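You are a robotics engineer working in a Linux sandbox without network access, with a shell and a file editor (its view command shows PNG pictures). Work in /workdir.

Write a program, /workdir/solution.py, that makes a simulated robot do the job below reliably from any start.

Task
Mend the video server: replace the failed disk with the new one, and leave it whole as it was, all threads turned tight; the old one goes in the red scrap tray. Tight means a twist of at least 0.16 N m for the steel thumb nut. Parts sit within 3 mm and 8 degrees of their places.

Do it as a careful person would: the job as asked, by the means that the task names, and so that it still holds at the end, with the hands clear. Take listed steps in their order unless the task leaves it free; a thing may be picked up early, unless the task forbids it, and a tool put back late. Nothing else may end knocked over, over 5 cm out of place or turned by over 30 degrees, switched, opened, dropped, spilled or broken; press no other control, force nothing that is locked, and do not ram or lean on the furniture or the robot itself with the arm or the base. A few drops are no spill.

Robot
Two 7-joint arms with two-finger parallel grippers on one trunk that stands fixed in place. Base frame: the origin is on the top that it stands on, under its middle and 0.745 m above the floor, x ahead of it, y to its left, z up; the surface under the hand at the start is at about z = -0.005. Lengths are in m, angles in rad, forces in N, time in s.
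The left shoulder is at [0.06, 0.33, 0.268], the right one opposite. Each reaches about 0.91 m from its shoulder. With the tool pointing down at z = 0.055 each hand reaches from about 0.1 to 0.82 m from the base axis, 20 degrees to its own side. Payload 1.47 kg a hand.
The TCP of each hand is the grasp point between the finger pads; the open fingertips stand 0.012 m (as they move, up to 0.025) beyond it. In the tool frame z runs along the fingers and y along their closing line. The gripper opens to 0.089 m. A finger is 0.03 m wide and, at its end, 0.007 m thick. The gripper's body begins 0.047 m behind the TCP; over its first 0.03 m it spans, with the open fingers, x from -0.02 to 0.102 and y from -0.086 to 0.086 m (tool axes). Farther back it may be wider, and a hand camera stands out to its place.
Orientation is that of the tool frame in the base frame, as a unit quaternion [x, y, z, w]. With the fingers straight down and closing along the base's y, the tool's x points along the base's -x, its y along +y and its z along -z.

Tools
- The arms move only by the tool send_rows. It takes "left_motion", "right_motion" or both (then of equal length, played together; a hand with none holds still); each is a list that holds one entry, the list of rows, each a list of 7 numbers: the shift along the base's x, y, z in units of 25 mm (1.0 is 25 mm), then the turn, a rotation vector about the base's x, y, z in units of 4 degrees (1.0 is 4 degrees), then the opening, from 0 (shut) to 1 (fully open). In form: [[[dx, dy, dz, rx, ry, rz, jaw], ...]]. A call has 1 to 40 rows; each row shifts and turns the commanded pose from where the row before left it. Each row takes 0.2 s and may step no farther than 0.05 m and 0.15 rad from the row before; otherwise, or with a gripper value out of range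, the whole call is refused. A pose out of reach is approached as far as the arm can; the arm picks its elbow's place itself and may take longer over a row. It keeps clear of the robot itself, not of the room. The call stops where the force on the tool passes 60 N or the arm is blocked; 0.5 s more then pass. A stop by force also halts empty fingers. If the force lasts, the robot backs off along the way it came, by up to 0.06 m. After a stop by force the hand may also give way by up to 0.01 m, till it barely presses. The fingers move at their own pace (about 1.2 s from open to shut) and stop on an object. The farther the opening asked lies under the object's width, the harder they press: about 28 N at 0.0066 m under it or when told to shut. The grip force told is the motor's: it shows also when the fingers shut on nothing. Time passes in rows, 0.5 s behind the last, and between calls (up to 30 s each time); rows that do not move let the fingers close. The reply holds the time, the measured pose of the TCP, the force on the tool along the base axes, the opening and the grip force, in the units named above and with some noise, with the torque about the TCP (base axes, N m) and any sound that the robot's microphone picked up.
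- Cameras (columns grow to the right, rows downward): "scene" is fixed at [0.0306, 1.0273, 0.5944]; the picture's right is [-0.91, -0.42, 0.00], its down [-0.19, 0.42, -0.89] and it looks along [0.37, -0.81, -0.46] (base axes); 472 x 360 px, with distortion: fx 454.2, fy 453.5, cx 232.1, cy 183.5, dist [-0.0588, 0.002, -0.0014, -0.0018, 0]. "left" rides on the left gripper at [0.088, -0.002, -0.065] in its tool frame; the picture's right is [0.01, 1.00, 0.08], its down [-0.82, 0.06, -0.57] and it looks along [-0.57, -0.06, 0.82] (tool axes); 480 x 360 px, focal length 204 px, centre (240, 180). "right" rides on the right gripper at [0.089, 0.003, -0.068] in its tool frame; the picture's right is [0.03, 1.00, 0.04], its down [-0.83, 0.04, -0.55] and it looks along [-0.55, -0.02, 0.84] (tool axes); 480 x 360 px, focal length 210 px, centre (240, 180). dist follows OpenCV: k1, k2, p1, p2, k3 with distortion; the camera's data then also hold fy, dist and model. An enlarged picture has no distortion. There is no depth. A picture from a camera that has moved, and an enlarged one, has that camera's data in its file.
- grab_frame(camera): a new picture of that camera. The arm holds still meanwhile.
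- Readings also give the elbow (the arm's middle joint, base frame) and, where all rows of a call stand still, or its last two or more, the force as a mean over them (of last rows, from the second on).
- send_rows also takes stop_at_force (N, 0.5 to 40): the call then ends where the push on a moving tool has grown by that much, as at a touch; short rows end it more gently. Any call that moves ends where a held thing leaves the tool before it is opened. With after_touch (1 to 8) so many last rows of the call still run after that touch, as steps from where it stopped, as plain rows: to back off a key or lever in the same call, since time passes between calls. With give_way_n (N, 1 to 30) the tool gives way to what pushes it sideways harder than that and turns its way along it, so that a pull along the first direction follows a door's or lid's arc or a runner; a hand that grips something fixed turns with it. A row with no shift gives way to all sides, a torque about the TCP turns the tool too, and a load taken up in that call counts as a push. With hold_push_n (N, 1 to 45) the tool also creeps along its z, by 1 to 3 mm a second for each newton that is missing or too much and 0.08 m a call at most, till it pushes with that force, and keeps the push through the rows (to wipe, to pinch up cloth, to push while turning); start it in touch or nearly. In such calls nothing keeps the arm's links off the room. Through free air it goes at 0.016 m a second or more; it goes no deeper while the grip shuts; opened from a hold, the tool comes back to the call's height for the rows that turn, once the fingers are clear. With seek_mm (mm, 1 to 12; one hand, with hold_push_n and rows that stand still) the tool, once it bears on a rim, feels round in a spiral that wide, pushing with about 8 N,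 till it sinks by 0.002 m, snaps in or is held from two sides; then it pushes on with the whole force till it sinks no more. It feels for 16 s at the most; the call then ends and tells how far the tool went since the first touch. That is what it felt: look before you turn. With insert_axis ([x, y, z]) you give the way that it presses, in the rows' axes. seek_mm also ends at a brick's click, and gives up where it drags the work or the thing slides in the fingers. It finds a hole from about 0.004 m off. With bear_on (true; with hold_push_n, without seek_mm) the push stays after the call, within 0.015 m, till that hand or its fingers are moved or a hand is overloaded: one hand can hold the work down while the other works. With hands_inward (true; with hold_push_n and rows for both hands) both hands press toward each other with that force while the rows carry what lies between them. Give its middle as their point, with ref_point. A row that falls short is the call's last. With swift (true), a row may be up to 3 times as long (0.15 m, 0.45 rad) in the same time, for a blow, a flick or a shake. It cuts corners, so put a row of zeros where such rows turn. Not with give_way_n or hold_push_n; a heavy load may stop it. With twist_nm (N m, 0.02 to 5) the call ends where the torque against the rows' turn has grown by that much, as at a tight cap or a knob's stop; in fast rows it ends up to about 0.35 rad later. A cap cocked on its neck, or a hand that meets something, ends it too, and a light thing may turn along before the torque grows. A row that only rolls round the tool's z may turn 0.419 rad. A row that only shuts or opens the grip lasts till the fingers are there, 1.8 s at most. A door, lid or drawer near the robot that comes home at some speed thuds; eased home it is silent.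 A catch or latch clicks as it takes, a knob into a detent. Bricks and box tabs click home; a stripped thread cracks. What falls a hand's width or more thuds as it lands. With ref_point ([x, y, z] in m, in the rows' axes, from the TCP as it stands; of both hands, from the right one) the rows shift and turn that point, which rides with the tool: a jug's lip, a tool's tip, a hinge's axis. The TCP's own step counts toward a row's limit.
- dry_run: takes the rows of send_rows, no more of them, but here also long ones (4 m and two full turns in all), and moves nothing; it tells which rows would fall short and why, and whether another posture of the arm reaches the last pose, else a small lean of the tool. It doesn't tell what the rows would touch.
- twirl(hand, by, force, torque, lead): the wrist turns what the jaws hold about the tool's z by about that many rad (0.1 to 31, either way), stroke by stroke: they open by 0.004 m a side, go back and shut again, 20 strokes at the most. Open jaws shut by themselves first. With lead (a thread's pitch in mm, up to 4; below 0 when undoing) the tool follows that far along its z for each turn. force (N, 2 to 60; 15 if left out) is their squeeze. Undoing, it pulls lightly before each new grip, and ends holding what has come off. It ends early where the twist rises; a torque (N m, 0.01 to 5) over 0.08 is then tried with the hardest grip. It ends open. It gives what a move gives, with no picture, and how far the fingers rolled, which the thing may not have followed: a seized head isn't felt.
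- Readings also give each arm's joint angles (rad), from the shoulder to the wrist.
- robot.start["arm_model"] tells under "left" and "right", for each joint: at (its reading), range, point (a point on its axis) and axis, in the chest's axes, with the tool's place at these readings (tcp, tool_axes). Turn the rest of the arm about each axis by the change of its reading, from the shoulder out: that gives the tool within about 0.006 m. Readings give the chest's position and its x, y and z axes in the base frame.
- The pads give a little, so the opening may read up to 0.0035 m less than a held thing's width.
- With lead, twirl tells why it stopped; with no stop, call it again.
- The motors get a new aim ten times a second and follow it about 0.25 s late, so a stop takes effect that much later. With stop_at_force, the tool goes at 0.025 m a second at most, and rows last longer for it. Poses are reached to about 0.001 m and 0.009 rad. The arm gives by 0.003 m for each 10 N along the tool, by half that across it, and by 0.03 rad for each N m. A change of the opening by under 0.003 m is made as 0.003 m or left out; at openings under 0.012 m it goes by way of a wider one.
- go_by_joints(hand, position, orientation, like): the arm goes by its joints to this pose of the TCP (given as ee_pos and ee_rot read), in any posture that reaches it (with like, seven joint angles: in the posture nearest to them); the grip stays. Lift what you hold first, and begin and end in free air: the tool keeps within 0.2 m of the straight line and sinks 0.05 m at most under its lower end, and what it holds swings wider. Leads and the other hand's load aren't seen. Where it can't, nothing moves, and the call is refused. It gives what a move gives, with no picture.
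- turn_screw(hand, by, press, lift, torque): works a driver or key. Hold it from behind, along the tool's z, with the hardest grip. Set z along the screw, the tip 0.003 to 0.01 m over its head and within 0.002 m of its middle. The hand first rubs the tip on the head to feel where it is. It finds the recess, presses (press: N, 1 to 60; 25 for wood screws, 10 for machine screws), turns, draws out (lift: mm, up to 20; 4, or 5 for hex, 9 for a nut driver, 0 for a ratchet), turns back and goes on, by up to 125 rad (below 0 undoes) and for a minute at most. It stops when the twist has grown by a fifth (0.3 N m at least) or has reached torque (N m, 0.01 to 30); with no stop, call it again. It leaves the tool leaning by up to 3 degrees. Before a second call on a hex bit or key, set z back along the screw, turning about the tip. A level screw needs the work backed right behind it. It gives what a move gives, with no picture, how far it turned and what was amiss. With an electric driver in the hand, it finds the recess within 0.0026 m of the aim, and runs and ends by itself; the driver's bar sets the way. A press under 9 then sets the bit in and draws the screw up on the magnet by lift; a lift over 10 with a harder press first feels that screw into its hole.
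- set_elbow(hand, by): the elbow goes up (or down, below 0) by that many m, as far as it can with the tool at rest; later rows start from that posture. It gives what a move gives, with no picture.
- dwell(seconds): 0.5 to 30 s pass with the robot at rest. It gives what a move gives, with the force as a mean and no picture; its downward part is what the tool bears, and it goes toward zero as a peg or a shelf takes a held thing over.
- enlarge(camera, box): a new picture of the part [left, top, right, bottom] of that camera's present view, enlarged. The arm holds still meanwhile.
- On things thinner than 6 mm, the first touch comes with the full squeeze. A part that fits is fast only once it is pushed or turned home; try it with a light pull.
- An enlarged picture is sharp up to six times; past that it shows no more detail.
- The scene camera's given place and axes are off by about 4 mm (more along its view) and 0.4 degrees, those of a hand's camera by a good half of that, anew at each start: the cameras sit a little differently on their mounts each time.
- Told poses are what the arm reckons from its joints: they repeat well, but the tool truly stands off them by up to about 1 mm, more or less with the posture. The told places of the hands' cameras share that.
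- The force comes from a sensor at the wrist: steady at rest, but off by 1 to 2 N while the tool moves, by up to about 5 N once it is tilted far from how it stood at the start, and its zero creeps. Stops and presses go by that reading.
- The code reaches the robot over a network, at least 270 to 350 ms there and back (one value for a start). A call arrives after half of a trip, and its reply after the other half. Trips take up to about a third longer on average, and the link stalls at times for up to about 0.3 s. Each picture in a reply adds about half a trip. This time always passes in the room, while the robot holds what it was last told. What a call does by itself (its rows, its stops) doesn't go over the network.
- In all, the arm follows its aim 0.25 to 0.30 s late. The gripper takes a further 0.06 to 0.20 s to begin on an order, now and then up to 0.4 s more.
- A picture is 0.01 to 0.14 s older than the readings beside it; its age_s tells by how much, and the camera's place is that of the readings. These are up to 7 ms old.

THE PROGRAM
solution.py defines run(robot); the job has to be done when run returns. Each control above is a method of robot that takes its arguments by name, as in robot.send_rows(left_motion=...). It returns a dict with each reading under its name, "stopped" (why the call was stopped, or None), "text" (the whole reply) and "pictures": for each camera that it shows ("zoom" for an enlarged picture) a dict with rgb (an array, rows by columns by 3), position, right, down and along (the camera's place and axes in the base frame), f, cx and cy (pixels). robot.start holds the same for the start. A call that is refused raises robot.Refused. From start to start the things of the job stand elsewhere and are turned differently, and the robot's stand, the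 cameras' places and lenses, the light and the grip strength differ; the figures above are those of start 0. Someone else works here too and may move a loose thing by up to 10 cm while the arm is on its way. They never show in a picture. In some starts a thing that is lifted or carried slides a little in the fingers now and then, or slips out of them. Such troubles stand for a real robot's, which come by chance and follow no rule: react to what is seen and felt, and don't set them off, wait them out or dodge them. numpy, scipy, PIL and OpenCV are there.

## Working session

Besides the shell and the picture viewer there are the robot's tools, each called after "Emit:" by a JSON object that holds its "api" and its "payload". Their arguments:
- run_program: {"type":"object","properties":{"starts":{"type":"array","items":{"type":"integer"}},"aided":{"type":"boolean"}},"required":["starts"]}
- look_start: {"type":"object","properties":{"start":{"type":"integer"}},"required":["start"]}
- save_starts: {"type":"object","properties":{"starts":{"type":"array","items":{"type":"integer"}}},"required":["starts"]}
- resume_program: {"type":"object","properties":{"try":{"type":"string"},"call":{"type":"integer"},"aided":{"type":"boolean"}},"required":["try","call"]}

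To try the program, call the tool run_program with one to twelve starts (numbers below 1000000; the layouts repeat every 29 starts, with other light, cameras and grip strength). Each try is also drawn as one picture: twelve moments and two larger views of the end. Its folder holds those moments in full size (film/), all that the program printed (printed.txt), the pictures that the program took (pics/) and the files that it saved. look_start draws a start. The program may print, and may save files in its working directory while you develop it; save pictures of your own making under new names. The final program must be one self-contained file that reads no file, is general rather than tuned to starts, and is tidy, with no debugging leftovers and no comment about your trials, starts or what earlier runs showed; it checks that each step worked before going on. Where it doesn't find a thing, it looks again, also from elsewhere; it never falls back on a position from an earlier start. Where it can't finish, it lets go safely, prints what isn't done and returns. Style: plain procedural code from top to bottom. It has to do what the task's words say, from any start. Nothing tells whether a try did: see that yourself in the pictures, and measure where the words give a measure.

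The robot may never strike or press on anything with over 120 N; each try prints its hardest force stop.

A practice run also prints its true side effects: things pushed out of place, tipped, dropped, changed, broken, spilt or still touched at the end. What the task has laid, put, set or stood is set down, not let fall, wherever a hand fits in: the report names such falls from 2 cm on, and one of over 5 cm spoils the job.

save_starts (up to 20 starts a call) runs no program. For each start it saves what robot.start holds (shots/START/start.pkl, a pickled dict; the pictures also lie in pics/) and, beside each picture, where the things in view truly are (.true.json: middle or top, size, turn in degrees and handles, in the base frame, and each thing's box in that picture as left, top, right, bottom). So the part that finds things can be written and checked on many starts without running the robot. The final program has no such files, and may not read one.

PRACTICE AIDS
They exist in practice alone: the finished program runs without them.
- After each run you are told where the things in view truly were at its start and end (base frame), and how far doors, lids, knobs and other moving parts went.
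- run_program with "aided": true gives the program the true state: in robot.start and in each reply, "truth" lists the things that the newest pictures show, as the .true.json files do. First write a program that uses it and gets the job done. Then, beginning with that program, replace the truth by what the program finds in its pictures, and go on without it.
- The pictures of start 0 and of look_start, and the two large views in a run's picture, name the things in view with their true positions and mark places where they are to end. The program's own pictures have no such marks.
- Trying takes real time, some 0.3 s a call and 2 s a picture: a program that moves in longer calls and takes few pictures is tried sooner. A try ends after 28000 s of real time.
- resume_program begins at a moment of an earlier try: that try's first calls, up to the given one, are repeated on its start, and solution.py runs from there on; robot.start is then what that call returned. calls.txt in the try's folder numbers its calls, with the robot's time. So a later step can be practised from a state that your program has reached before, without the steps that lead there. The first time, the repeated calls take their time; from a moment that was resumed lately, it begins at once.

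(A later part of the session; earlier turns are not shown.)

View /workdir/dev/s.png

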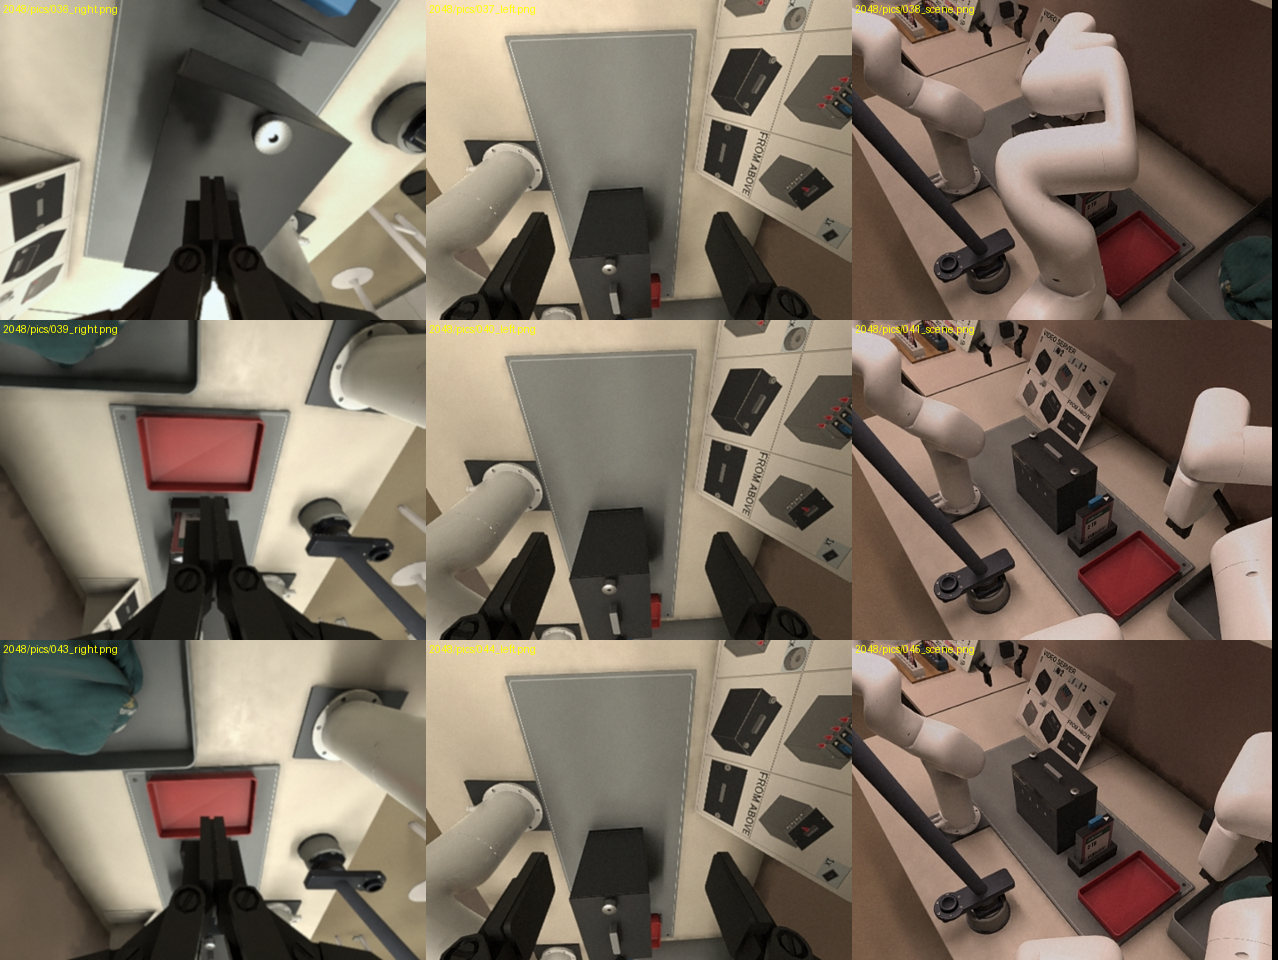

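```bash
cd /workdir && ls && ls src dev && wc -l src/*.py && cat dev/build.sh && cat src/d_arm.py
```

```text
dev
log.txt
old
pics
runs
shots
solution.py
src
start0
dev:
aided1.py
base.py
build.sh
d.py
e.py
f.sh
l.sh
lint.py
load.py
m.py
mkrs.py
mock.py
mont.py
n.py
n2.py
n3.py
n4.py
n5.py
ov.py
ov_left0.png
ov_left1.png
ov_left2.png
ov_right0.png
ov_right1.png
ov_right2.png
ov_scene0.png
ov_scene1.png
ov_scene2.png
peek.py
rs.py
rs2.py
s.png
sheet.py
shelf.py
sl.sh
t1.py
t2.py
t3.py
t4.py
t5.py
t6.py
t7.py
tail.py
u.py
v.py
w.py
x1.py
x2.py
x3.py
x4.py
x5.py
x6.py
x7.py
xs.py
y.py

src:
a_head.py
b_geom.py
c_vision.py
d_arm.py
e_find.py
f_task.py
   71 src/a_head.py
   50 src/b_geom.py
  226 src/c_vision.py
  250 src/d_arm.py
  199 src/e_find.py
  445 src/f_task.py
 1241 total
#!/bin/sh
cd /workdir
if [ "$1" = final ]; then cat src/*.py > solution.py; else cat src/*.py dev/tail.py $1 > solution.py; fi
python3 -c "import ast;ast.parse(open('solution.py').read())" && wc -l solution.py
python3 dev/lint.py; python3 dev/mock.py


# ---------------------------------------------------------------- arms
# An arm's turn is that of its hand: x away from the camera, y the closing line, z toward the wrist.
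# Its aim (commanded) and its place (measured) are (x, y, z, yaw, pitch, roll).
# A thing that it holds keeps, as its spot, where the TCP had it last.

class Trouble(Exception):
    """A step did not work."""


def make_arm(robot, name):
    arm = SimpleNamespace(robot=robot, name=name, side=1 if name == LEFT else -1, jaw=JAW_OPEN, holds=None,
                          board=TABLE + BOARD_THICK, camera_fix=np.zeros(3))
    read(arm, robot.start)
    arm.aim = arm.place.copy()
    cam = robot.start["pictures"][name]
    arm.mount = dict(cam, position=(cam["position"] - arm.board * UP - arm.position) @ arm.turn,
                     **{axis: cam[axis] @ arm.turn for axis in ("right", "down", "along")})
    return arm


def read(arm, reply):
    arm.position = reply[arm.name + "_ee_pos"] - arm.board * UP
    arm.turn = Rotation.from_quat(reply[arm.name + "_ee_rot"]).as_matrix() @ TOOL_DOWN
    arm.place = np.r_[arm.position, angles_of(arm.turn)]
    yaw = yaw_for(arm, arm.position, arm.side * np.degrees(reply[arm.name + "_joint angles"][6]))
    arm.place[3] = yaw + wrap(arm.place[3] - yaw)
    arm.force = np.array(reply[arm.name + "_wrist_force"])
    arm.width = reply[arm.name + "_grip_width"]
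    arm.stopped, arm.text = reply["stopped"], reply["text"]


def yaw_for(arm, spot, wrist):
    """The hand's yaw at a spot with the wrist so far from the middle of its range."""
    return heading(spot - SHOULDER[arm.name]) + 180 + wrist


def wrist_angle(arm, spot, yaw):
    return wrap(yaw - yaw_for(arm, spot, 0))


def easy_yaw(arm, spot, yaw):
    return yaw_for(arm, spot, np.clip(wrist_angle(arm, spot, yaw), -SWING, SWING))


def step(jaw, shift=(0, 0, 0), yaw=0):
    return [*shift, yaw, 0, 0, jaw]


def rows_through(aims, jaws):
    turns = Rotation.from_euler("ZYX", aims[:, 3:], degrees=True)
    spins = (turns[1:] * turns[:-1].inv()).as_rotvec(degrees=True)
    return np.c_[np.diff(aims[:, :3].round(4), axis=0) / 0.025, spins / 4, jaws / JAW_OPEN]


def aim_at(arm, position, angles):
    """The aim for a pose, with the yaw counted the way round that the wrist's range allows."""
    return np.r_[position, yaw_for(arm, position, wrist_angle(arm, position, angles[0])), angles[1:]]


def in_reach(arm, position, angles):
    """Tells, without moving, whether the hand can go over a spot and down to it."""
    over, goal = aim_at(arm, at_level(position, CLEAR), angles), aim_at(arm, position, angles)
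    aims = np.vstack([np.linspace(arm.aim, over, 10, endpoint=False), np.linspace(over, goal, 6)])
    rows = rows_through(aims, np.full(len(aims) - 1, arm.jaw))
    return "every row is in reach" in arm.robot.dry_run(**{arm.name + "_motion": [rows.tolist()]})["text"]


def play(arm, steps, **options):
    """Run steps of 0.2 s, each a change of the aim and an opening of the jaws."""
    steps = np.array(steps, float)
    aims = np.cumsum(np.vstack([arm.aim, steps[:, :6]]), axis=0)
    rows = rows_through(aims, steps[:, 6])
    for part in np.array_split(rows, np.ceil(len(rows) / 40)):
        read(arm, arm.robot.send_rows(**{arm.name + "_motion": [part.tolist()]}, **options))
        if arm.stopped:
            break
    cut_short = steps[:, :6].any(axis=0) & bool(arm.stopped)
    arm.aim, arm.jaw = np.where(cut_short, arm.place, aims[-1]), steps[-1, 6]
    if arm.holds:
        arm.holds.spot = arm.position
        if arm.width < 0.005 or "left the tool" in arm.text:
            lost, arm.holds = arm.holds, None
            raise Trouble(f"the {lost.name} slipped out of the fingers")


def move(arm, position, angles=None, jaw=None, speed=0.2):
    """Go straight to a pose through free air."""
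    goal = np.r_[position, arm.aim[3:]] if angles is None else aim_at(arm, position, angles)
    stride, before = 0.2 * (min(speed, 0.12) if arm.holds else speed), arm.force
    for _ in range(3):
        change = goal - arm.aim
        count = int(max(np.linalg.norm(change[:3]) / stride, np.abs(change[3:]).sum() / 8)) + 1
        play(arm, [[*change / count, arm.jaw if jaw is None else jaw]] * count)
        error = arm.place - arm.aim
        astray = np.abs(error) > (0.0015, 0.0015, 0.0015, 1.5, 1.5, 1.5)
        arm.aim += np.where(astray, error, 0.2 * error * (1, 1, 1, 1, 0, 0))
        if not (astray.any() or arm.stopped):
            return
        if arm.stopped or np.linalg.norm(arm.force - before) > 10:
            break
    raise Trouble(f"the {arm.name} hand did not get where it was sent")


def set_jaw(arm, jaw):
    play(arm, [step(jaw)])


def rise(arm, level):
    if level > arm.aim[2] + 0.002:
        move(arm, at_level(arm.aim, level), speed=0.15)


def lower(arm, level, beyond=0.0, force=5.0):
    """Go down to a level, and slowly at most so far beyond it. Tells whether the hand met something."""
    way = max(arm.aim[2] - level + beyond, 0.001)
    slow = min(way, beyond + 0.004)
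    steps = []
    for length, most in ((way - slow, 0.02), (slow, 0.0015)):
        count = int(np.ceil(length / most))
        steps += [step(arm.jaw, -length / count * UP) for _ in range(count)]
    play(arm, steps, stop_at_force=force)
    return bool(arm.stopped)


def travel(arm, position, yaw, jaw=None, lean=(0, 0)):
    """Go to a spot, over the top of the server if it is not close by, and feel the way down to it."""
    if apart(position, arm.position) > 0.03 or abs(wrap(yaw - arm.aim[3])) > 20:
        rise(arm, CLEAR)
    level = min(arm.aim[2], CLEAR)
    sinks = position[2] < level - 0.003
    move(arm, at_level(position, level) if sinks else position, (yaw, *lean), jaw)
    if jaw is not None and abs(arm.width - jaw) > 0.002:
        set_jaw(arm, jaw)
    if sinks and lower(arm, position[2]) and arm.position[2] > position[2] + 0.003:
        raise Trouble(f"the {arm.name} hand met something on its way down")


def land(arm, level, doubt, force=4.0):
    """Go down until the hand or its load bears lightly. Tells whether the TCP is then within doubt of the level."""
    if not lower(arm, level + doubt, 2 * doubt + 0.0005 * force + 0.003, force):
        return False
    play(arm, [step(arm.jaw, -0.0015 * UP)])
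    return abs(arm.position[2] - level) < doubt


def feel_level(arm, spot, yaw, doubt):
    """Touch a surface with the shut fingers. Gives its true level."""
    above = spot + (TIP + doubt + 0.008) * UP
    travel(arm, above, yaw, 0)
    if not land(arm, spot[2] + TIP, doubt, force=3.0):
        raise Trouble("the fingers did not feel a surface where it should be")
    felt = arm.position[2] - TIP
    rise(arm, felt + 0.045)
    return felt


def grasp(arm, thing, spot, yaw, lean=(0, 0), slack=0.002):
    travel(arm, spot, yaw, thing.opening, lean)
    arm.tare, arm.taken_at = arm.force, arm.aim.copy()
    set_jaw(arm, 0)
    if abs(arm.width - thing.width) > slack:
        set_jaw(arm, thing.opening)
        raise Trouble(f"the fingers did not close on the {thing.name}")
    arm.holds = thing


def let_go(arm):
    thing, arm.holds = arm.holds, None
    set_jaw(arm, thing.opening)


def set_down(arm, spot, yaw, lean=(0, 0)):
    travel(arm, at_level(spot, max(arm.aim[2], CLEAR)), yaw, lean=lean)
    if not land(arm, spot[2], 0.02):
        raise Trouble(f"the {arm.holds.name} did not come to stand where it should")
    let_go(arm)


def lifts_free(arm, height, force):
    count = round(height / 0.0015)
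    play(arm, [step(0, height / count * turned(*arm.aim[3:])[:, 2])] * count, stop_at_force=force)
    return not arm.stopped


def sideways_ease(arm):
    """The shift that takes most of the sideways push off the hand."""
    return 0.0002 * at_level(arm.force - arm.tare, 0)


def load_on(arm):
    return abs(arm.force[2] - arm.tare[2])


def strain(arm, way, limit, sound):
    """Pull (way 1) or push (way -1) straight, harder and harder. Tells whether the thing gave before the limit."""
    start = arm.position[2]
    for _ in range(16):
        play(arm, [step(0, sideways_ease(arm) + way * 0.003 * UP)])
        moved = abs(arm.position[2] - start) > 0.008
        gave = sound in arm.text or (moved and load_on(arm) < 17)
        if gave or moved or load_on(arm) > limit:
            break
    if way < 0 or not gave:
        play(arm, [step(0, (arm.position - arm.aim[:3]) / 3)] * 3)
    return gave


def as_gripped(arm, seen, way):
    """The pads centre and square a flat handle, so a look is trusted only for its slide and tilt between them."""
    x, _, z = (seen[0] - arm.position) @ arm.turn
    pitch = angles_of(arm.turn.T @ seen[1] @ turned(way))[1]
    return arm.position + arm.turn @ (x, 0, z), arm.turn @ turned(0, pitch) @ turned(-way)


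def bring(arm, held, goal):
    """Move the hand so that the thing now at the pose held comes to the pose goal."""
    swing = goal[1] @ held[1].T
    move(arm, goal[0] + swing @ (arm.position - held[0]), angles_of(swing @ arm.turn), speed=0.05)


def back_off(arm):
    """Put what the hand holds back where it was taken, and lift the hand clear."""
    if arm.holds and apart(arm.position, arm.taken_at) > 0.01:
        rise(arm, arm.holds.carried_at)
        move(arm, at_level(arm.taken_at, arm.aim[2]), arm.taken_at[3:])
    if arm.holds:
        lower(arm, arm.taken_at[2], force=8.0)
        let_go(arm)
    rise(arm, CLEAR)


def picture(arm, centre=None, radius=np.inf):
    """A picture from the hand's camera, enlarged to the ball about centre if that is given."""
    size = np.array(arm.mount["rgb"].shape[1::-1])
    local = np.zeros(3) if centre is None else (centre - arm.position) @ arm.turn - arm.camera_fix
    depth = max((local - arm.mount["position"]) @ arm.mount["along"], 1e-3)
    share = max(2 * arm.mount["f"] * radius / depth / size[1], 1 / 6)
    if share < 0.9:
        half = share * size / 2
        middle = np.clip(project(arm.mount, local), half, size - half)
        box = [int(round(value)) for value in (*(middle - half), *(middle + half))]
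        cam = arm.robot.enlarge(camera=arm.name, box=box)["pictures"]["zoom"]
    else:
        cam = arm.robot.grab_frame(camera=arm.name)["pictures"][arm.name]
    # The hand settles a little after a move; the camera's place tells where it is now.
    arm.turn = camera_axes(cam).T @ camera_axes(arm.mount)
    arm.position = cam["position"] - arm.board * UP - arm.turn @ arm.mount["position"]
    return dict(cam, position=cam["position"] + arm.turn @ arm.camera_fix - arm.board * UP)
```

```bash
cd /workdir && cat src/a_head.py && cat src/f_task.py | head -420
```

```text
"""Replace the failed disk of the video server.

The left hand works the two thumb nuts and the lid, the right hand swaps the disks.
Parts are found by fitting their edges to the hand cameras' pictures, levels by touch.
Every step begins by looking at how things are, so one that went wrong can be done again.
Lengths are in m, angles in degrees, forces in N. A pose is (position, rotation matrix).
"""
from functools import partial
from types import SimpleNamespace

import cv2
import numpy as np
from scipy.spatial.transform import Rotation

LEFT, RIGHT = "left", "right"
UP, UPRIGHT = np.array([0.0, 0.0, 1.0]), np.eye(3)
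TRIES = 8

# Robot
SHOULDER = {LEFT: np.array([0.06, 0.33, 0.268]), RIGHT: np.array([0.06, -0.33, 0.268])}
TOOL_DOWN = np.diag([-1.0, 1.0, -1.0])
JAW_OPEN = 0.089
TIP = 0.0245            # fingertips beyond the TCP, jaws less than half open
SWING = 125.0           # of the wrist, either way from the middle of its range
SWING_LIMIT = 155.0
MOST_BACK, MOST_AHEAD = -25.0, 70.0     # pitch of a hand near the bench: toward its camera, and away from it
TABLE = -0.005          # in the base frame, until the true level is felt
NEAREST = 0.335         # x from which a hand works freely in front of its shoulder
HAND_OUTLINE = [(x, y, 0.095) for x in (-0.11, -0.03, 0.05) for y in (-0.07, 0.0, 0.07)]
FINGER_OUTLINE = [(x, y, -0.005) for x in np.linspace(-0.015, 0.015, 5) for y in (-0.028, -0.018, 0.018, 0.028)]

# Server: x runs from its front to its back, y along its studs
LID_SIZE = (0.135, 0.212, 0.003)
HANDLE_SIZE = (0.014, 0.069, 0.021)
LID_LEVEL = 0.188       # top of the closed lid over the board
BOARD_THICK = 0.010
FREE_BEHIND = 0.21      # the bench is free this far behind the server's middle
LEAFLET_LEAN = 0.085    # room at the hand's height behind a nut that lies at the leaflet's foot
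STUD_Y = 0.094
STUD_HIGH = 0.011       # over the closed lid
BAY_Y = (0.054, 0.018, -0.018, -0.054)
DISK_SUNK = 0.0285      # top face of a seated disk under the top of the closed lid
TRAY_FLOOR, TRAY_RIM = 0.004, 0.034

# Disk: its arrow points along -x
DISK_SIZE = (0.104, 0.026, 0.147)
TAB_SIZE = (0.039, 0.012, 0.022)
ARROW = [(-0.0458, 0.0, 0.0), (-0.0312, -0.0073, 0.0), (-0.0312, 0.0073, 0.0)]
RED, BLUE = 1, -1       # the tabs of a failed and of a sound disk

# Thumb nut: a knurled wheel on a narrower collar
NUT_RADIUS, NUT_HIGH, WHEEL_HIGH = 0.0118, 0.016, 0.011
BORE_RADIUS, COLLAR_RADIUS = 0.00335, 0.007
PITCH = 0.001
THREAD = 0.006          # travel from the start of the thread to the seat
NUT_SEATED = LID_LEVEL + NUT_HIGH
TIGHT = 0.16            # N m
NUT_TILTS = (0, 45, 90, 180)    # at which it can come to rest

# Heights of the TCP; levels count from the top of the board under the server
NUT_GRIP = 0.0095       # over a nut's top, to carry it
NUT_TWIST = 0.014       # and to turn it
LID_GRIP = 0.027        # over the lid's top
DISK_GRIP = 0.027       # over a disk's top face
CLEAR = 0.255           # passes over the closed server
OVERLOOK = 0.365        # gives the hand's camera a wide view
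HIGH = 0.39             # passes over the open server with a disk

# Freedoms of a fit, as rows of (shift, spin)
SLIDE, SHIFT, FREE = np.eye(6)[:2], np.eye(6)[:3], np.eye(6)
SLIDE_SPIN, SHIFT_SPIN = np.eye(6)[[0, 1, 5]], np.eye(6)[[0, 1, 2, 5]]


# ---------------------------------------------------------------- nuts

def beside_server(scene, x, y, z):
    """A spot on the free part of the board, to the left of the server."""
    return np.array([max(scene.server[0][0], NEAREST) + x, scene.server[0][1] + y, z])


def over_stud(scene, nut, height):
    return point_of(scene.server, 0, nut.side * STUD_Y, height)


def nut_on_stud(arm, scene, nut, wrist):
    """The top of the nut if it is on its stud, else None."""
    guess = over_stud(scene, nut, NUT_HIGH + THREAD / 2)
    lines = []
    for ahead in (0.06, 0):
        hover(arm, guess, wrist, ahead)
        seen = sight(arm, NUT, (guess, UPRIGHT))
        if seen is None:
            return None
        lines.append(line_of_sight(arm, seen))
    top = solve(lines, 0.001)
    return top if apart(top, guess) < 0.007 else None


def stroke(arm, way, **options):
    """Take a new grip on the nut and turn it through the wrist's range: way 1 undoes it, -1 does it up."""
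    back = yaw_for(arm, arm.position, -way * SWING) - arm.aim[3]
    steps = []
    if abs(back) > 10:
        count = int(abs(back) / 23) + 1
        shift = sideways_ease(arm) - max(arm.aim[2] - arm.taken_at[2], 0) * UP
        steps = [step(0.034), step(0.034, shift)] + [step(0.034, yaw=back / count)] * count + [step(0)]
    part = way * 2 * SWING / 11
    play(arm, steps + [step(0, part * PITCH / 360 * UP, part)] * 11, **options)


def strokes_for(travel_along_stud):
    return travel_along_stud / PITCH * 360 / (2 * SWING)


def unscrew_nut(arm, nut, top):
    grasp(arm, nut, top + NUT_TWIST * UP, arm.aim[3])
    needed = int(strokes_for(NUT_SEATED + THREAD - top[2]))
    if needed < 1:
        stroke(arm, -1, twist_nm=TIGHT)     # a nut that has barely caught is first run onto its thread
    for count in range(1, needed + 6):
        stroke(arm, 1)
        level = arm.aim[2]
        if count >= needed:
            if lifts_free(arm, 0.012, 4.0):
                return
            play(arm, [step(0, (level - arm.aim[2]) * UP)])
    raise Trouble(f"the {nut.name} does not come off")


def stances_at_nut(arm, scene, nut, pose):
    """The (yaw, pitch, shift along its x) at which the hand has room at a loose nut, best first.

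    By choice the hand is upright and centred, with the nut's top toward the camera.
    """
    blocks = [(scene.server[0] - 0.01 * UP, LID_SIZE), (scene.server[0] + HANDLE_SIZE[2] * UP, HANDLE_SIZE),
              (scene.failed.spot, np.add(DISK_SIZE, 0.03))]
    blocks += [(over_stud(scene, other, STUD_HIGH), [2 * BORE_RADIUS] * 3) for other in scene.nuts]
    blocks += [(other.spot, [2 * NUT_RADIUS] * 3) for other in scene.nuts if other is not nut]

    def room(yaw, pitch, shift):
        points = pose[0] + np.add(HAND_OUTLINE + FINGER_OUTLINE, (shift, 0, 0)) @ turned(yaw, pitch).T
        behind = max(scene.server[0][0] + FREE_BEHIND, pose[0][0] + LEAFLET_LEAN) - points[:, 0].max()
        return min(behind, *(clearance((points - top) @ scene.server[1], size) for top, size in blocks))

    def merit(stance):
        yaw, pitch, shift = stance
        misses = sum(abs(wrap(yaw - tried)) < 40 for tried in yaws_tried(nut, pose[0]))
        return min(room(*stance), 0.008) - 0.0002 * abs(pitch) - 0.3 * abs(shift) - 0.01 * misses

    yaws = list(angles_of(scene.server[1])[0] + 270 - np.arange(0, 360, 15))
    if 20 < tilt_of(pose[1]) < 160:
        yaws = [heading(-pose[1][:, 2]), heading(pose[1][:, 2])] + yaws
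    stances = [max(((yaw, pitch, shift) for shift in (0, -0.006, -0.012)), key=merit)
               for yaw in yaws for pitch in (0, MOST_BACK) if abs(wrist_angle(arm, pose[0], yaw)) < SWING_LIMIT]
    return sorted((stance for stance in stances if room(*stance) > -0.008), key=merit, reverse=True)


def reach_loose_nut(arm, scene, nut):
    """Find the nut and bring the open fingers close over it. Gives its pose and the shift to grip it with."""
    for cam, _ in views(arm, nut.spot):
        pose = spot_loose_nut(arm, scene, nut, cam)
        for yaw, pitch, shift in stances_at_nut(arm, scene, nut, pose) if pose else ():
            spot = point_of((pose[0], turned(yaw, pitch)), shift, 0, TIP)
            if in_reach(arm, spot - 0.02 * UP, (yaw, pitch, 0)):
                break
        else:
            continue
        nut.tried.append((pose[0], yaw))
        travel(arm, at_level(spot, CLEAR), yaw, 0.05, (pitch, 0))
        pose = sight_nut_again(arm, pose, SLIDE_SPIN)
        if pose and not lower(arm, spot[2] + 0.03, force=3.0):
            pose = sight_nut_again(arm, pose, SHIFT_SPIN)
            if pose:
                return pose, shift
    raise Trouble(f"the {nut.name} was not found within reach")


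def held_nut(arm):
    """The top of the held nut in the hand's frame, or None. Its z goes by the bore's size and only tells changes."""
    level = arm.position[2] - NUT_GRIP
    seen = sight(arm, HELD_NUT, (at_level(arm.position, level), UPRIGHT), reach=0.005)
    if seen is None:
        return None
    ray, higher = ray_to(arm, seen), seen[0][2] - level
    return (seen[0] - higher / ray[2] * ray - arm.position) @ arm.turn + higher * UP


def tip_nut(arm, scene, nut, pitch):
    """Put the held nut down on the free board with the hand pitched."""
    spot = beside_server(scene, 0, 0.3, 0.06)
    if apart(arm.position, spot) > 0.05:
        travel(arm, spot, 90)
    rise(arm, spot[2])
    for lean in (0, pitch):
        move(arm, spot, (90, lean, 0))
    if not land(arm, TIP, 0.02):
        raise Trouble(f"the {nut.name} did not come down on the board")
    let_go(arm)
    rise(arm, CLEAR)
    move(arm, arm.aim[:3], (90, 0, 0))


def pick_up_nut(arm, scene, nut):
    """Grip a loose nut upright; one that lies badly is first tipped up in stages. Gives its place in the grip."""
    for _ in range(6):
        (wheel, turn), shift = reach_loose_nut(arm, scene, nut)
        yaw, lean = arm.aim[3], (arm.aim[4], 0)
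        if tilt_of(turn) > 20:
            shift = min(shift, -0.005)
        spot = point_of((wheel, arm.turn), shift, 0, TIP - WHEEL_HIGH)
        travel(arm, at_level(spot, arm.aim[2]), yaw, nut.opening, lean)
        ready = land(arm, spot[2], 0.004, force=3.0) and shift == 0 and tilt_of(arm.turn) < 10
        level = arm.position[2] - TIP + NUT_HIGH + NUT_GRIP
        grasp(arm, nut, at_level(spot, level), yaw, lean, 0.002 if ready else 0.012)
        gripped = held_nut(arm) if ready else None
        if not lifts_free(arm, 0.009, 4.0):
            raise Trouble(f"the {nut.name} is not loose")
        nut.tried.clear()
        if ready:
            return gripped
        ahead, _, up = turn[:, 2] @ arm.turn
        tip_nut(arm, scene, nut, np.clip(20 + wrap(heading((up, -ahead)) - 20), MOST_BACK, MOST_AHEAD))
    raise Trouble(f"the {nut.name} could not be stood upright")


def look_at_lid(arm, scene, view):
    """Measure the closed server by its lid. Gives the top of the lid's handle."""
    lid = find(arm, SEATED_LID, scene.server, view)
    scene.server = at_level(lid[0], LID_LEVEL), turned(angles_of(lid[1])[0])
    return point_of(lid, z=HANDLE_SIZE[2])


def take_nut_off(arm, scene, nut):
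    look_at_lid(arm, scene, 90)
    top = nut_on_stud(arm, scene, nut, -SWING)
    if top is None:
        pick_up_nut(arm, scene, nut)
    else:
        unscrew_nut(arm, nut, top)
    rest = beside_server(scene, 0.03 * nut.side, 0.195, NUT_HIGH + NUT_GRIP)
    while any(other is not nut and apart(other.spot, rest) < 0.05 for other in scene.nuts):
        rest[1] += 0.01
    set_down(arm, rest, angles_of(scene.server[1])[0] + 270)


def set_nut_on_stud(arm, scene, nut):
    first = pick_up_nut(arm, scene, nut)
    stud = over_stud(scene, nut, STUD_HIGH)
    travel(arm, at_level(stud, CLEAR), yaw_for(arm, stud, SWING))
    stud = must_sight(arm, STUD, (stud, UPRIGHT), reach=0.006)[0]
    held = held_nut(arm)
    if first is None or held is None or apart(first, held) > 0.001 or abs(first[2] - held[2]) > 0.0025:
        set_down(arm, point_of(scene.server, 0.035, 0.06 * nut.side, NUT_HIGH + NUT_GRIP), arm.aim[3])
        raise Trouble(f"the {nut.name} slid in the fingers")
    top = arm.position + arm.turn @ at_level(held, -NUT_GRIP)
    bring(arm, (top, UPRIGHT), (stud + (NUT_HIGH + 0.004) * UP, UPRIGHT))
    for force in (3.0, 4.0, 5.0, 5.0):
        if land(arm, NUT_SEATED + THREAD + NUT_GRIP, 0.002, force):
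            let_go(arm)
            return
        play(arm, [step(0, sideways_ease(arm))])
    raise Trouble(f"the {nut.name} did not go onto its stud")


def screw_nut_tight(arm, nut, top):
    """Tells whether the nut took well over the twist asked for, with the fingertips clear of the lid."""
    grasp(arm, nut, top + NUT_TWIST * UP, arm.aim[3])
    for _ in range(int(strokes_for(min(top[2] - NUT_SEATED, THREAD)) - 0.5)):
        stroke(arm, -1, twist_nm=1.5 * TIGHT)
        if arm.stopped:
            break
    arm.holds = None
    for margin in (1.9, 1.6, 1.4, 1.2):
        read(arm, arm.robot.twirl(hand=arm.name, by=15.0, force=25.0, torque=margin * TIGHT, lead=1000 * PITCH))
        arm.aim[:4] = arm.place[:4]
        tight = "rose to the torque" in arm.text and arm.position[2] - TIP > LID_LEVEL + 0.002
        move(arm, at_level(top, NUT_SEATED + NUT_TWIST), jaw=nut.opening)
        if tight:
            break
    rise(arm, CLEAR)
    return tight


def nut_on_flat_lid(arm, scene, nut):
    """The top of the nut if it is on its stud, else None. A lid that does not lie flat is put on anew."""
    handle, highest = look_at_lid(arm, scene, 270), LID_LEVEL + HANDLE_SIZE[2] + 0.003
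    if handle[2] < highest or feel_level(arm, handle, arm.aim[3], 0.012) < highest:
        return nut_on_stud(arm, scene, nut, SWING)
    if nut.spot[2] > LID_LEVEL:
        take_nut_off(arm, scene, nut)
    put_lid_on(arm, scene)
    raise Trouble("the lid did not lie flat")


def put_nut_on(arm, scene, nut):
    top = nut_on_flat_lid(arm, scene, nut)
    if top is None:
        set_nut_on_stud(arm, scene, nut)
        top = nut_on_flat_lid(arm, scene, nut)
    if top is None:
        raise Trouble(f"the {nut.name} did not stay on its stud")
    tight = screw_nut_tight(arm, nut, top)
    if feel_level(arm, at_level(top, NUT_SEATED), arm.aim[3], 0.012) > NUT_SEATED + 0.001:
        take_nut_off(arm, scene, nut)
        raise Trouble(f"the {nut.name} did not run down to the lid")
    if not tight:
        raise Trouble(f"the {nut.name} did not get tight")


# ---------------------------------------------------------------- lid

def pick_up_lid(arm, scene, guess):
    pose = find(arm, LOOSE_LID, guess, 90, scene.lid.spot, (LID_SIZE[2], LID_LEVEL + STUD_HIGH / 2))
    yaw, *lean = angles_of(pose[1] @ turned(90))
    grasp(arm, scene.lid, point_of(pose, 0, -0.01, LID_GRIP), yaw, lean if tilt_of(pose[1]) > 2.5 else (0, 0))
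    if not lifts_free(arm, 0.015, 10.0):
        raise Trouble("the lid is stuck")


def take_lid_off(arm, scene):
    pick_up_lid(arm, scene, scene.server)
    leftmost = max(nut.spot[1] for nut in scene.nuts) - scene.server[0][1]
    set_down(arm, beside_server(scene, 0, max(leftmost + 0.13, 0.28), LID_SIZE[2] + LID_GRIP), 90)


def put_lid_on(arm, scene):
    if apart(scene.lid.spot, scene.server[0]) < LID_SIZE[1]:
        take_lid_off(arm, scene)
    scene.server = find(arm, OPEN_SERVER, scene.server, 90)
    yaw = angles_of(scene.server[1])[0] + 90
    studs = []
    for nut in scene.nuts:
        stud = over_stud(scene, nut, STUD_HIGH)
        travel(arm, at_level(stud, CLEAR), yaw, 0.06)
        studs.append(must_sight(arm, STUD, (stud, UPRIGHT), reach=0.008)[0])
    scene.server = at_level(np.mean(studs, axis=0), LID_LEVEL), turned(heading(studs[0] - studs[1]) - 90)
    pick_up_lid(arm, scene, (at_level(scene.lid.spot + (0, 0.01, 0), LID_SIZE[2]), UPRIGHT))
    travel(arm, at_level(point_of(scene.server, 0, -0.01), CLEAR), yaw)
    seen = must_sight(arm, HELD_LID, (at_level(scene.server[0], CLEAR - LID_GRIP), scene.server[1]), reach=0.03)
    bring(arm, as_gripped(arm, seen, 90), (scene.server[0] + 0.02 * UP, scene.server[1]))
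    level = arm.aim[2] - 0.02
    for _ in range(3):
        if land(arm, level, 0.004, force=7.0) or must_sight(arm, HELD_LID, scene.server)[0][2] < LID_LEVEL + 0.003:
            let_go(arm)
            return
        play(arm, [step(0, way * shift * arm.turn[:, 0], way * twist)
                   for shift, twist in ((0, 1.0), (0.0015, 0)) for way in (1, -1, -1, 1)])
    raise Trouble("the lid did not go over the studs")


# ---------------------------------------------------------------- disks

def bay_pose(server, y, way=0):
    return point_of(server, 0, y, -DISK_SUNK), server[1] @ turned(way)


def feel_tab(arm, pose, yaw):
    """The level of a disk's top face."""
    return feel_level(arm, point_of(pose, z=TAB_SIZE[2]), yaw, 0.012) - TAB_SIZE[2]


def grip_way(arm, *poses):
    """Which of the two ways round, 0 or 180, leaves the wrist most room at all of these poses."""
    return min((0, 180), key=lambda way: max(abs(wrist_angle(arm, spot, angles_of(turn)[0] + way))
                                             for spot, turn in poses))


def grasp_standing_disk(arm, scene, disk, goal):
    """Gives the way round in which the hand holds it."""
    spot, turn = find_standing_disk(arm, scene, disk)
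    yaw = easy_yaw(arm, spot, 270 + wrap(angles_of(turn)[0], 180))
    level = feel_tab(arm, (spot, turn), yaw)
    travel(arm, at_level(spot, CLEAR), yaw, JAW_OPEN)
    pose = must_sight(arm, DISK, (at_level(spot, level), turn), swing=180)
    way = grip_way(arm, pose, goal)
    grasp(arm, disk, pose[0] + DISK_GRIP * UP, angles_of(pose[1])[0] + way)
    return way


def grasp_disk_in_bay(arm, scene, disk, way):
    pose = bay_pose(scene.server, *scene.bay)
    yaw = angles_of(pose[1])[0] + way
    level = feel_tab(arm, pose, yaw)
    scene.seat_level = min(scene.seat_level, level)
    grasp(arm, disk, at_level(pose[0], level + DISK_GRIP), yaw)


def look_into_server(arm, scene):
    """Measure the open server, leaving out the bay that is worked on. Gives a picture of the bays."""
    bays = [y for y in BAY_Y if scene.bay is None or y != scene.bay[0]]
    scene.server = find(arm, open_server_part(bays), scene.server, 270)
    return picture(arm, bay_pose(scene.server, 0)[0], 0.08)


def find_failed_disk(arm, scene):
    cam = look_into_server(arm, scene)
    colour, y = max((RED * tab_colour(cam, bay_pose(scene.server, y)), y) for y in BAY_Y)
    if colour < 0.15:
        raise Trouble("no disk is marked as failed")
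    scene.bay = y, max((0, 180), key=lambda way: refine(cam, arrow_edges, bay_pose(scene.server, y, way), SLIDE, 4)[1])
    scene.new.spot = point_of(scene.server, y=-0.2)


def scrap_failed_disk(arm, scene):
    tray = find_tray(arm, point_of(scene.server, y=-0.32))
    cam = look_into_server(arm, scene)
    bay = bay_pose(scene.server, *scene.bay)
    if RED * tab_colour(cam, bay) > 0.15:
        way = grip_way(arm, bay, tray)
        grasp_disk_in_bay(arm, scene, scene.failed, way)
        if not strain(arm, 1, 52.0, "pop"):
            raise Trouble("the failed disk is stuck")
    else:
        way = grasp_standing_disk(arm, scene, scene.failed, tray)
    rise(arm, HIGH)
    set_down(arm, point_of(tray, z=DISK_SIZE[2] + DISK_GRIP), angles_of(tray[1])[0] + way)
    rise(arm, CLEAR)
    if apart(find_tray(arm, tray[0])[0], scene.failed.spot) > 0.05:
        raise Trouble("the failed disk is not in the tray")


def insert_new_disk(arm, scene):
    bay = bay_pose(scene.server, *scene.bay)
    way = grasp_standing_disk(arm, scene, scene.new, bay)
    rise(arm, HIGH)
    travel(arm, at_level(bay[0], HIGH), angles_of(bay[1])[0] + way)
    in_view = open_server_part([y for y in BAY_Y if abs(y - scene.bay[0]) > 0.05])
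    scene.server = unless_moved(scene.server, must_sight(arm, in_view, scene.server))
    bay = bay_pose(scene.server, *scene.bay)
    seen = must_sight(arm, HELD_DISK, (arm.position - DISK_GRIP * UP, bay[1]), reach=0.008, swing=0)
    held = unless_moved((arm.position - DISK_GRIP * UP, arm.turn @ turned(way)), as_gripped(arm, seen, way))
    bring(arm, held, (bay[0] + (DISK_SIZE[2] + 0.03) * UP, bay[1]))
    level = arm.aim[2] - DISK_SIZE[2] - 0.03
    for _ in range(4):
        if land(arm, level, 0.009, force=12.0):
            return
        play(arm, [step(0, 2 * sideways_ease(arm) + 0.012 * UP)])
    raise Trouble("the new disk did not go into its bay")


def fit_new_disk(arm, scene):
    look_into_server(arm, scene)
    bay = bay_pose(scene.server, *scene.bay)
    if apart(scene.new.spot, bay[0]) > 0.02:
        insert_new_disk(arm, scene)
    else:
        grasp_disk_in_bay(arm, scene, scene.new, grip_way(arm, bay))
    snapped = strain(arm, -1, 48.0, "snap")
    let_go(arm)
    rise(arm, CLEAR - 0.025)
    proud = feel_tab(arm, bay_pose(scene.server, *scene.bay), arm.aim[3]) - scene.seat_level
    if proud > (0.001 if snapped else 0.0006):
        raise Trouble("the new disk is not home")


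# ---------------------------------------------------------------- the job

def duck(arm):
    move(arm, at_level(arm.position, min(arm.position[2], OVERLOOK)))


def park(arm):
    spot = np.array([0.32, 0.07 + arm.side * 0.41, 0.33])
    travel(arm, spot, easy_yaw(arm, spot, -90 * arm.side))


def make_scene():
    """What is known of the things; until they are seen they are sought straight ahead."""
    ahead = np.array([NEAREST, 0.05, LID_LEVEL])
    nut = partial(SimpleNamespace, spot=np.zeros(3), width=2 * NUT_RADIUS, opening=0.036, carried_at=CLEAR)
    disk = partial(SimpleNamespace, spot=np.zeros(3), width=TAB_SIZE[1], opening=0.022, carried_at=HIGH)
    return SimpleNamespace(
        server=(ahead, UPRIGHT), bay=None, seat_level=np.inf,
        nuts=(nut(name="left nut", side=1, tried=[]), nut(name="right nut", side=-1, tried=[])),
        lid=SimpleNamespace(name="lid", spot=ahead, width=HANDLE_SIZE[0], opening=0.036, carried_at=CLEAR),
        failed=disk(name="failed disk", colour=RED), new=disk(name="new disk", colour=BLUE))


def attempt(name, action, arm, *things):
    for _ in range(TRIES):
        try:
            back_off(arm)
            action(arm, *things)
            return True
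        except (Trouble, arm.robot.Refused) as trouble:
            print(f"{name}: {trouble}")
    return False


def run(robot):
    left, right, scene = make_arm(robot, LEFT), make_arm(robot, RIGHT), make_scene()
```

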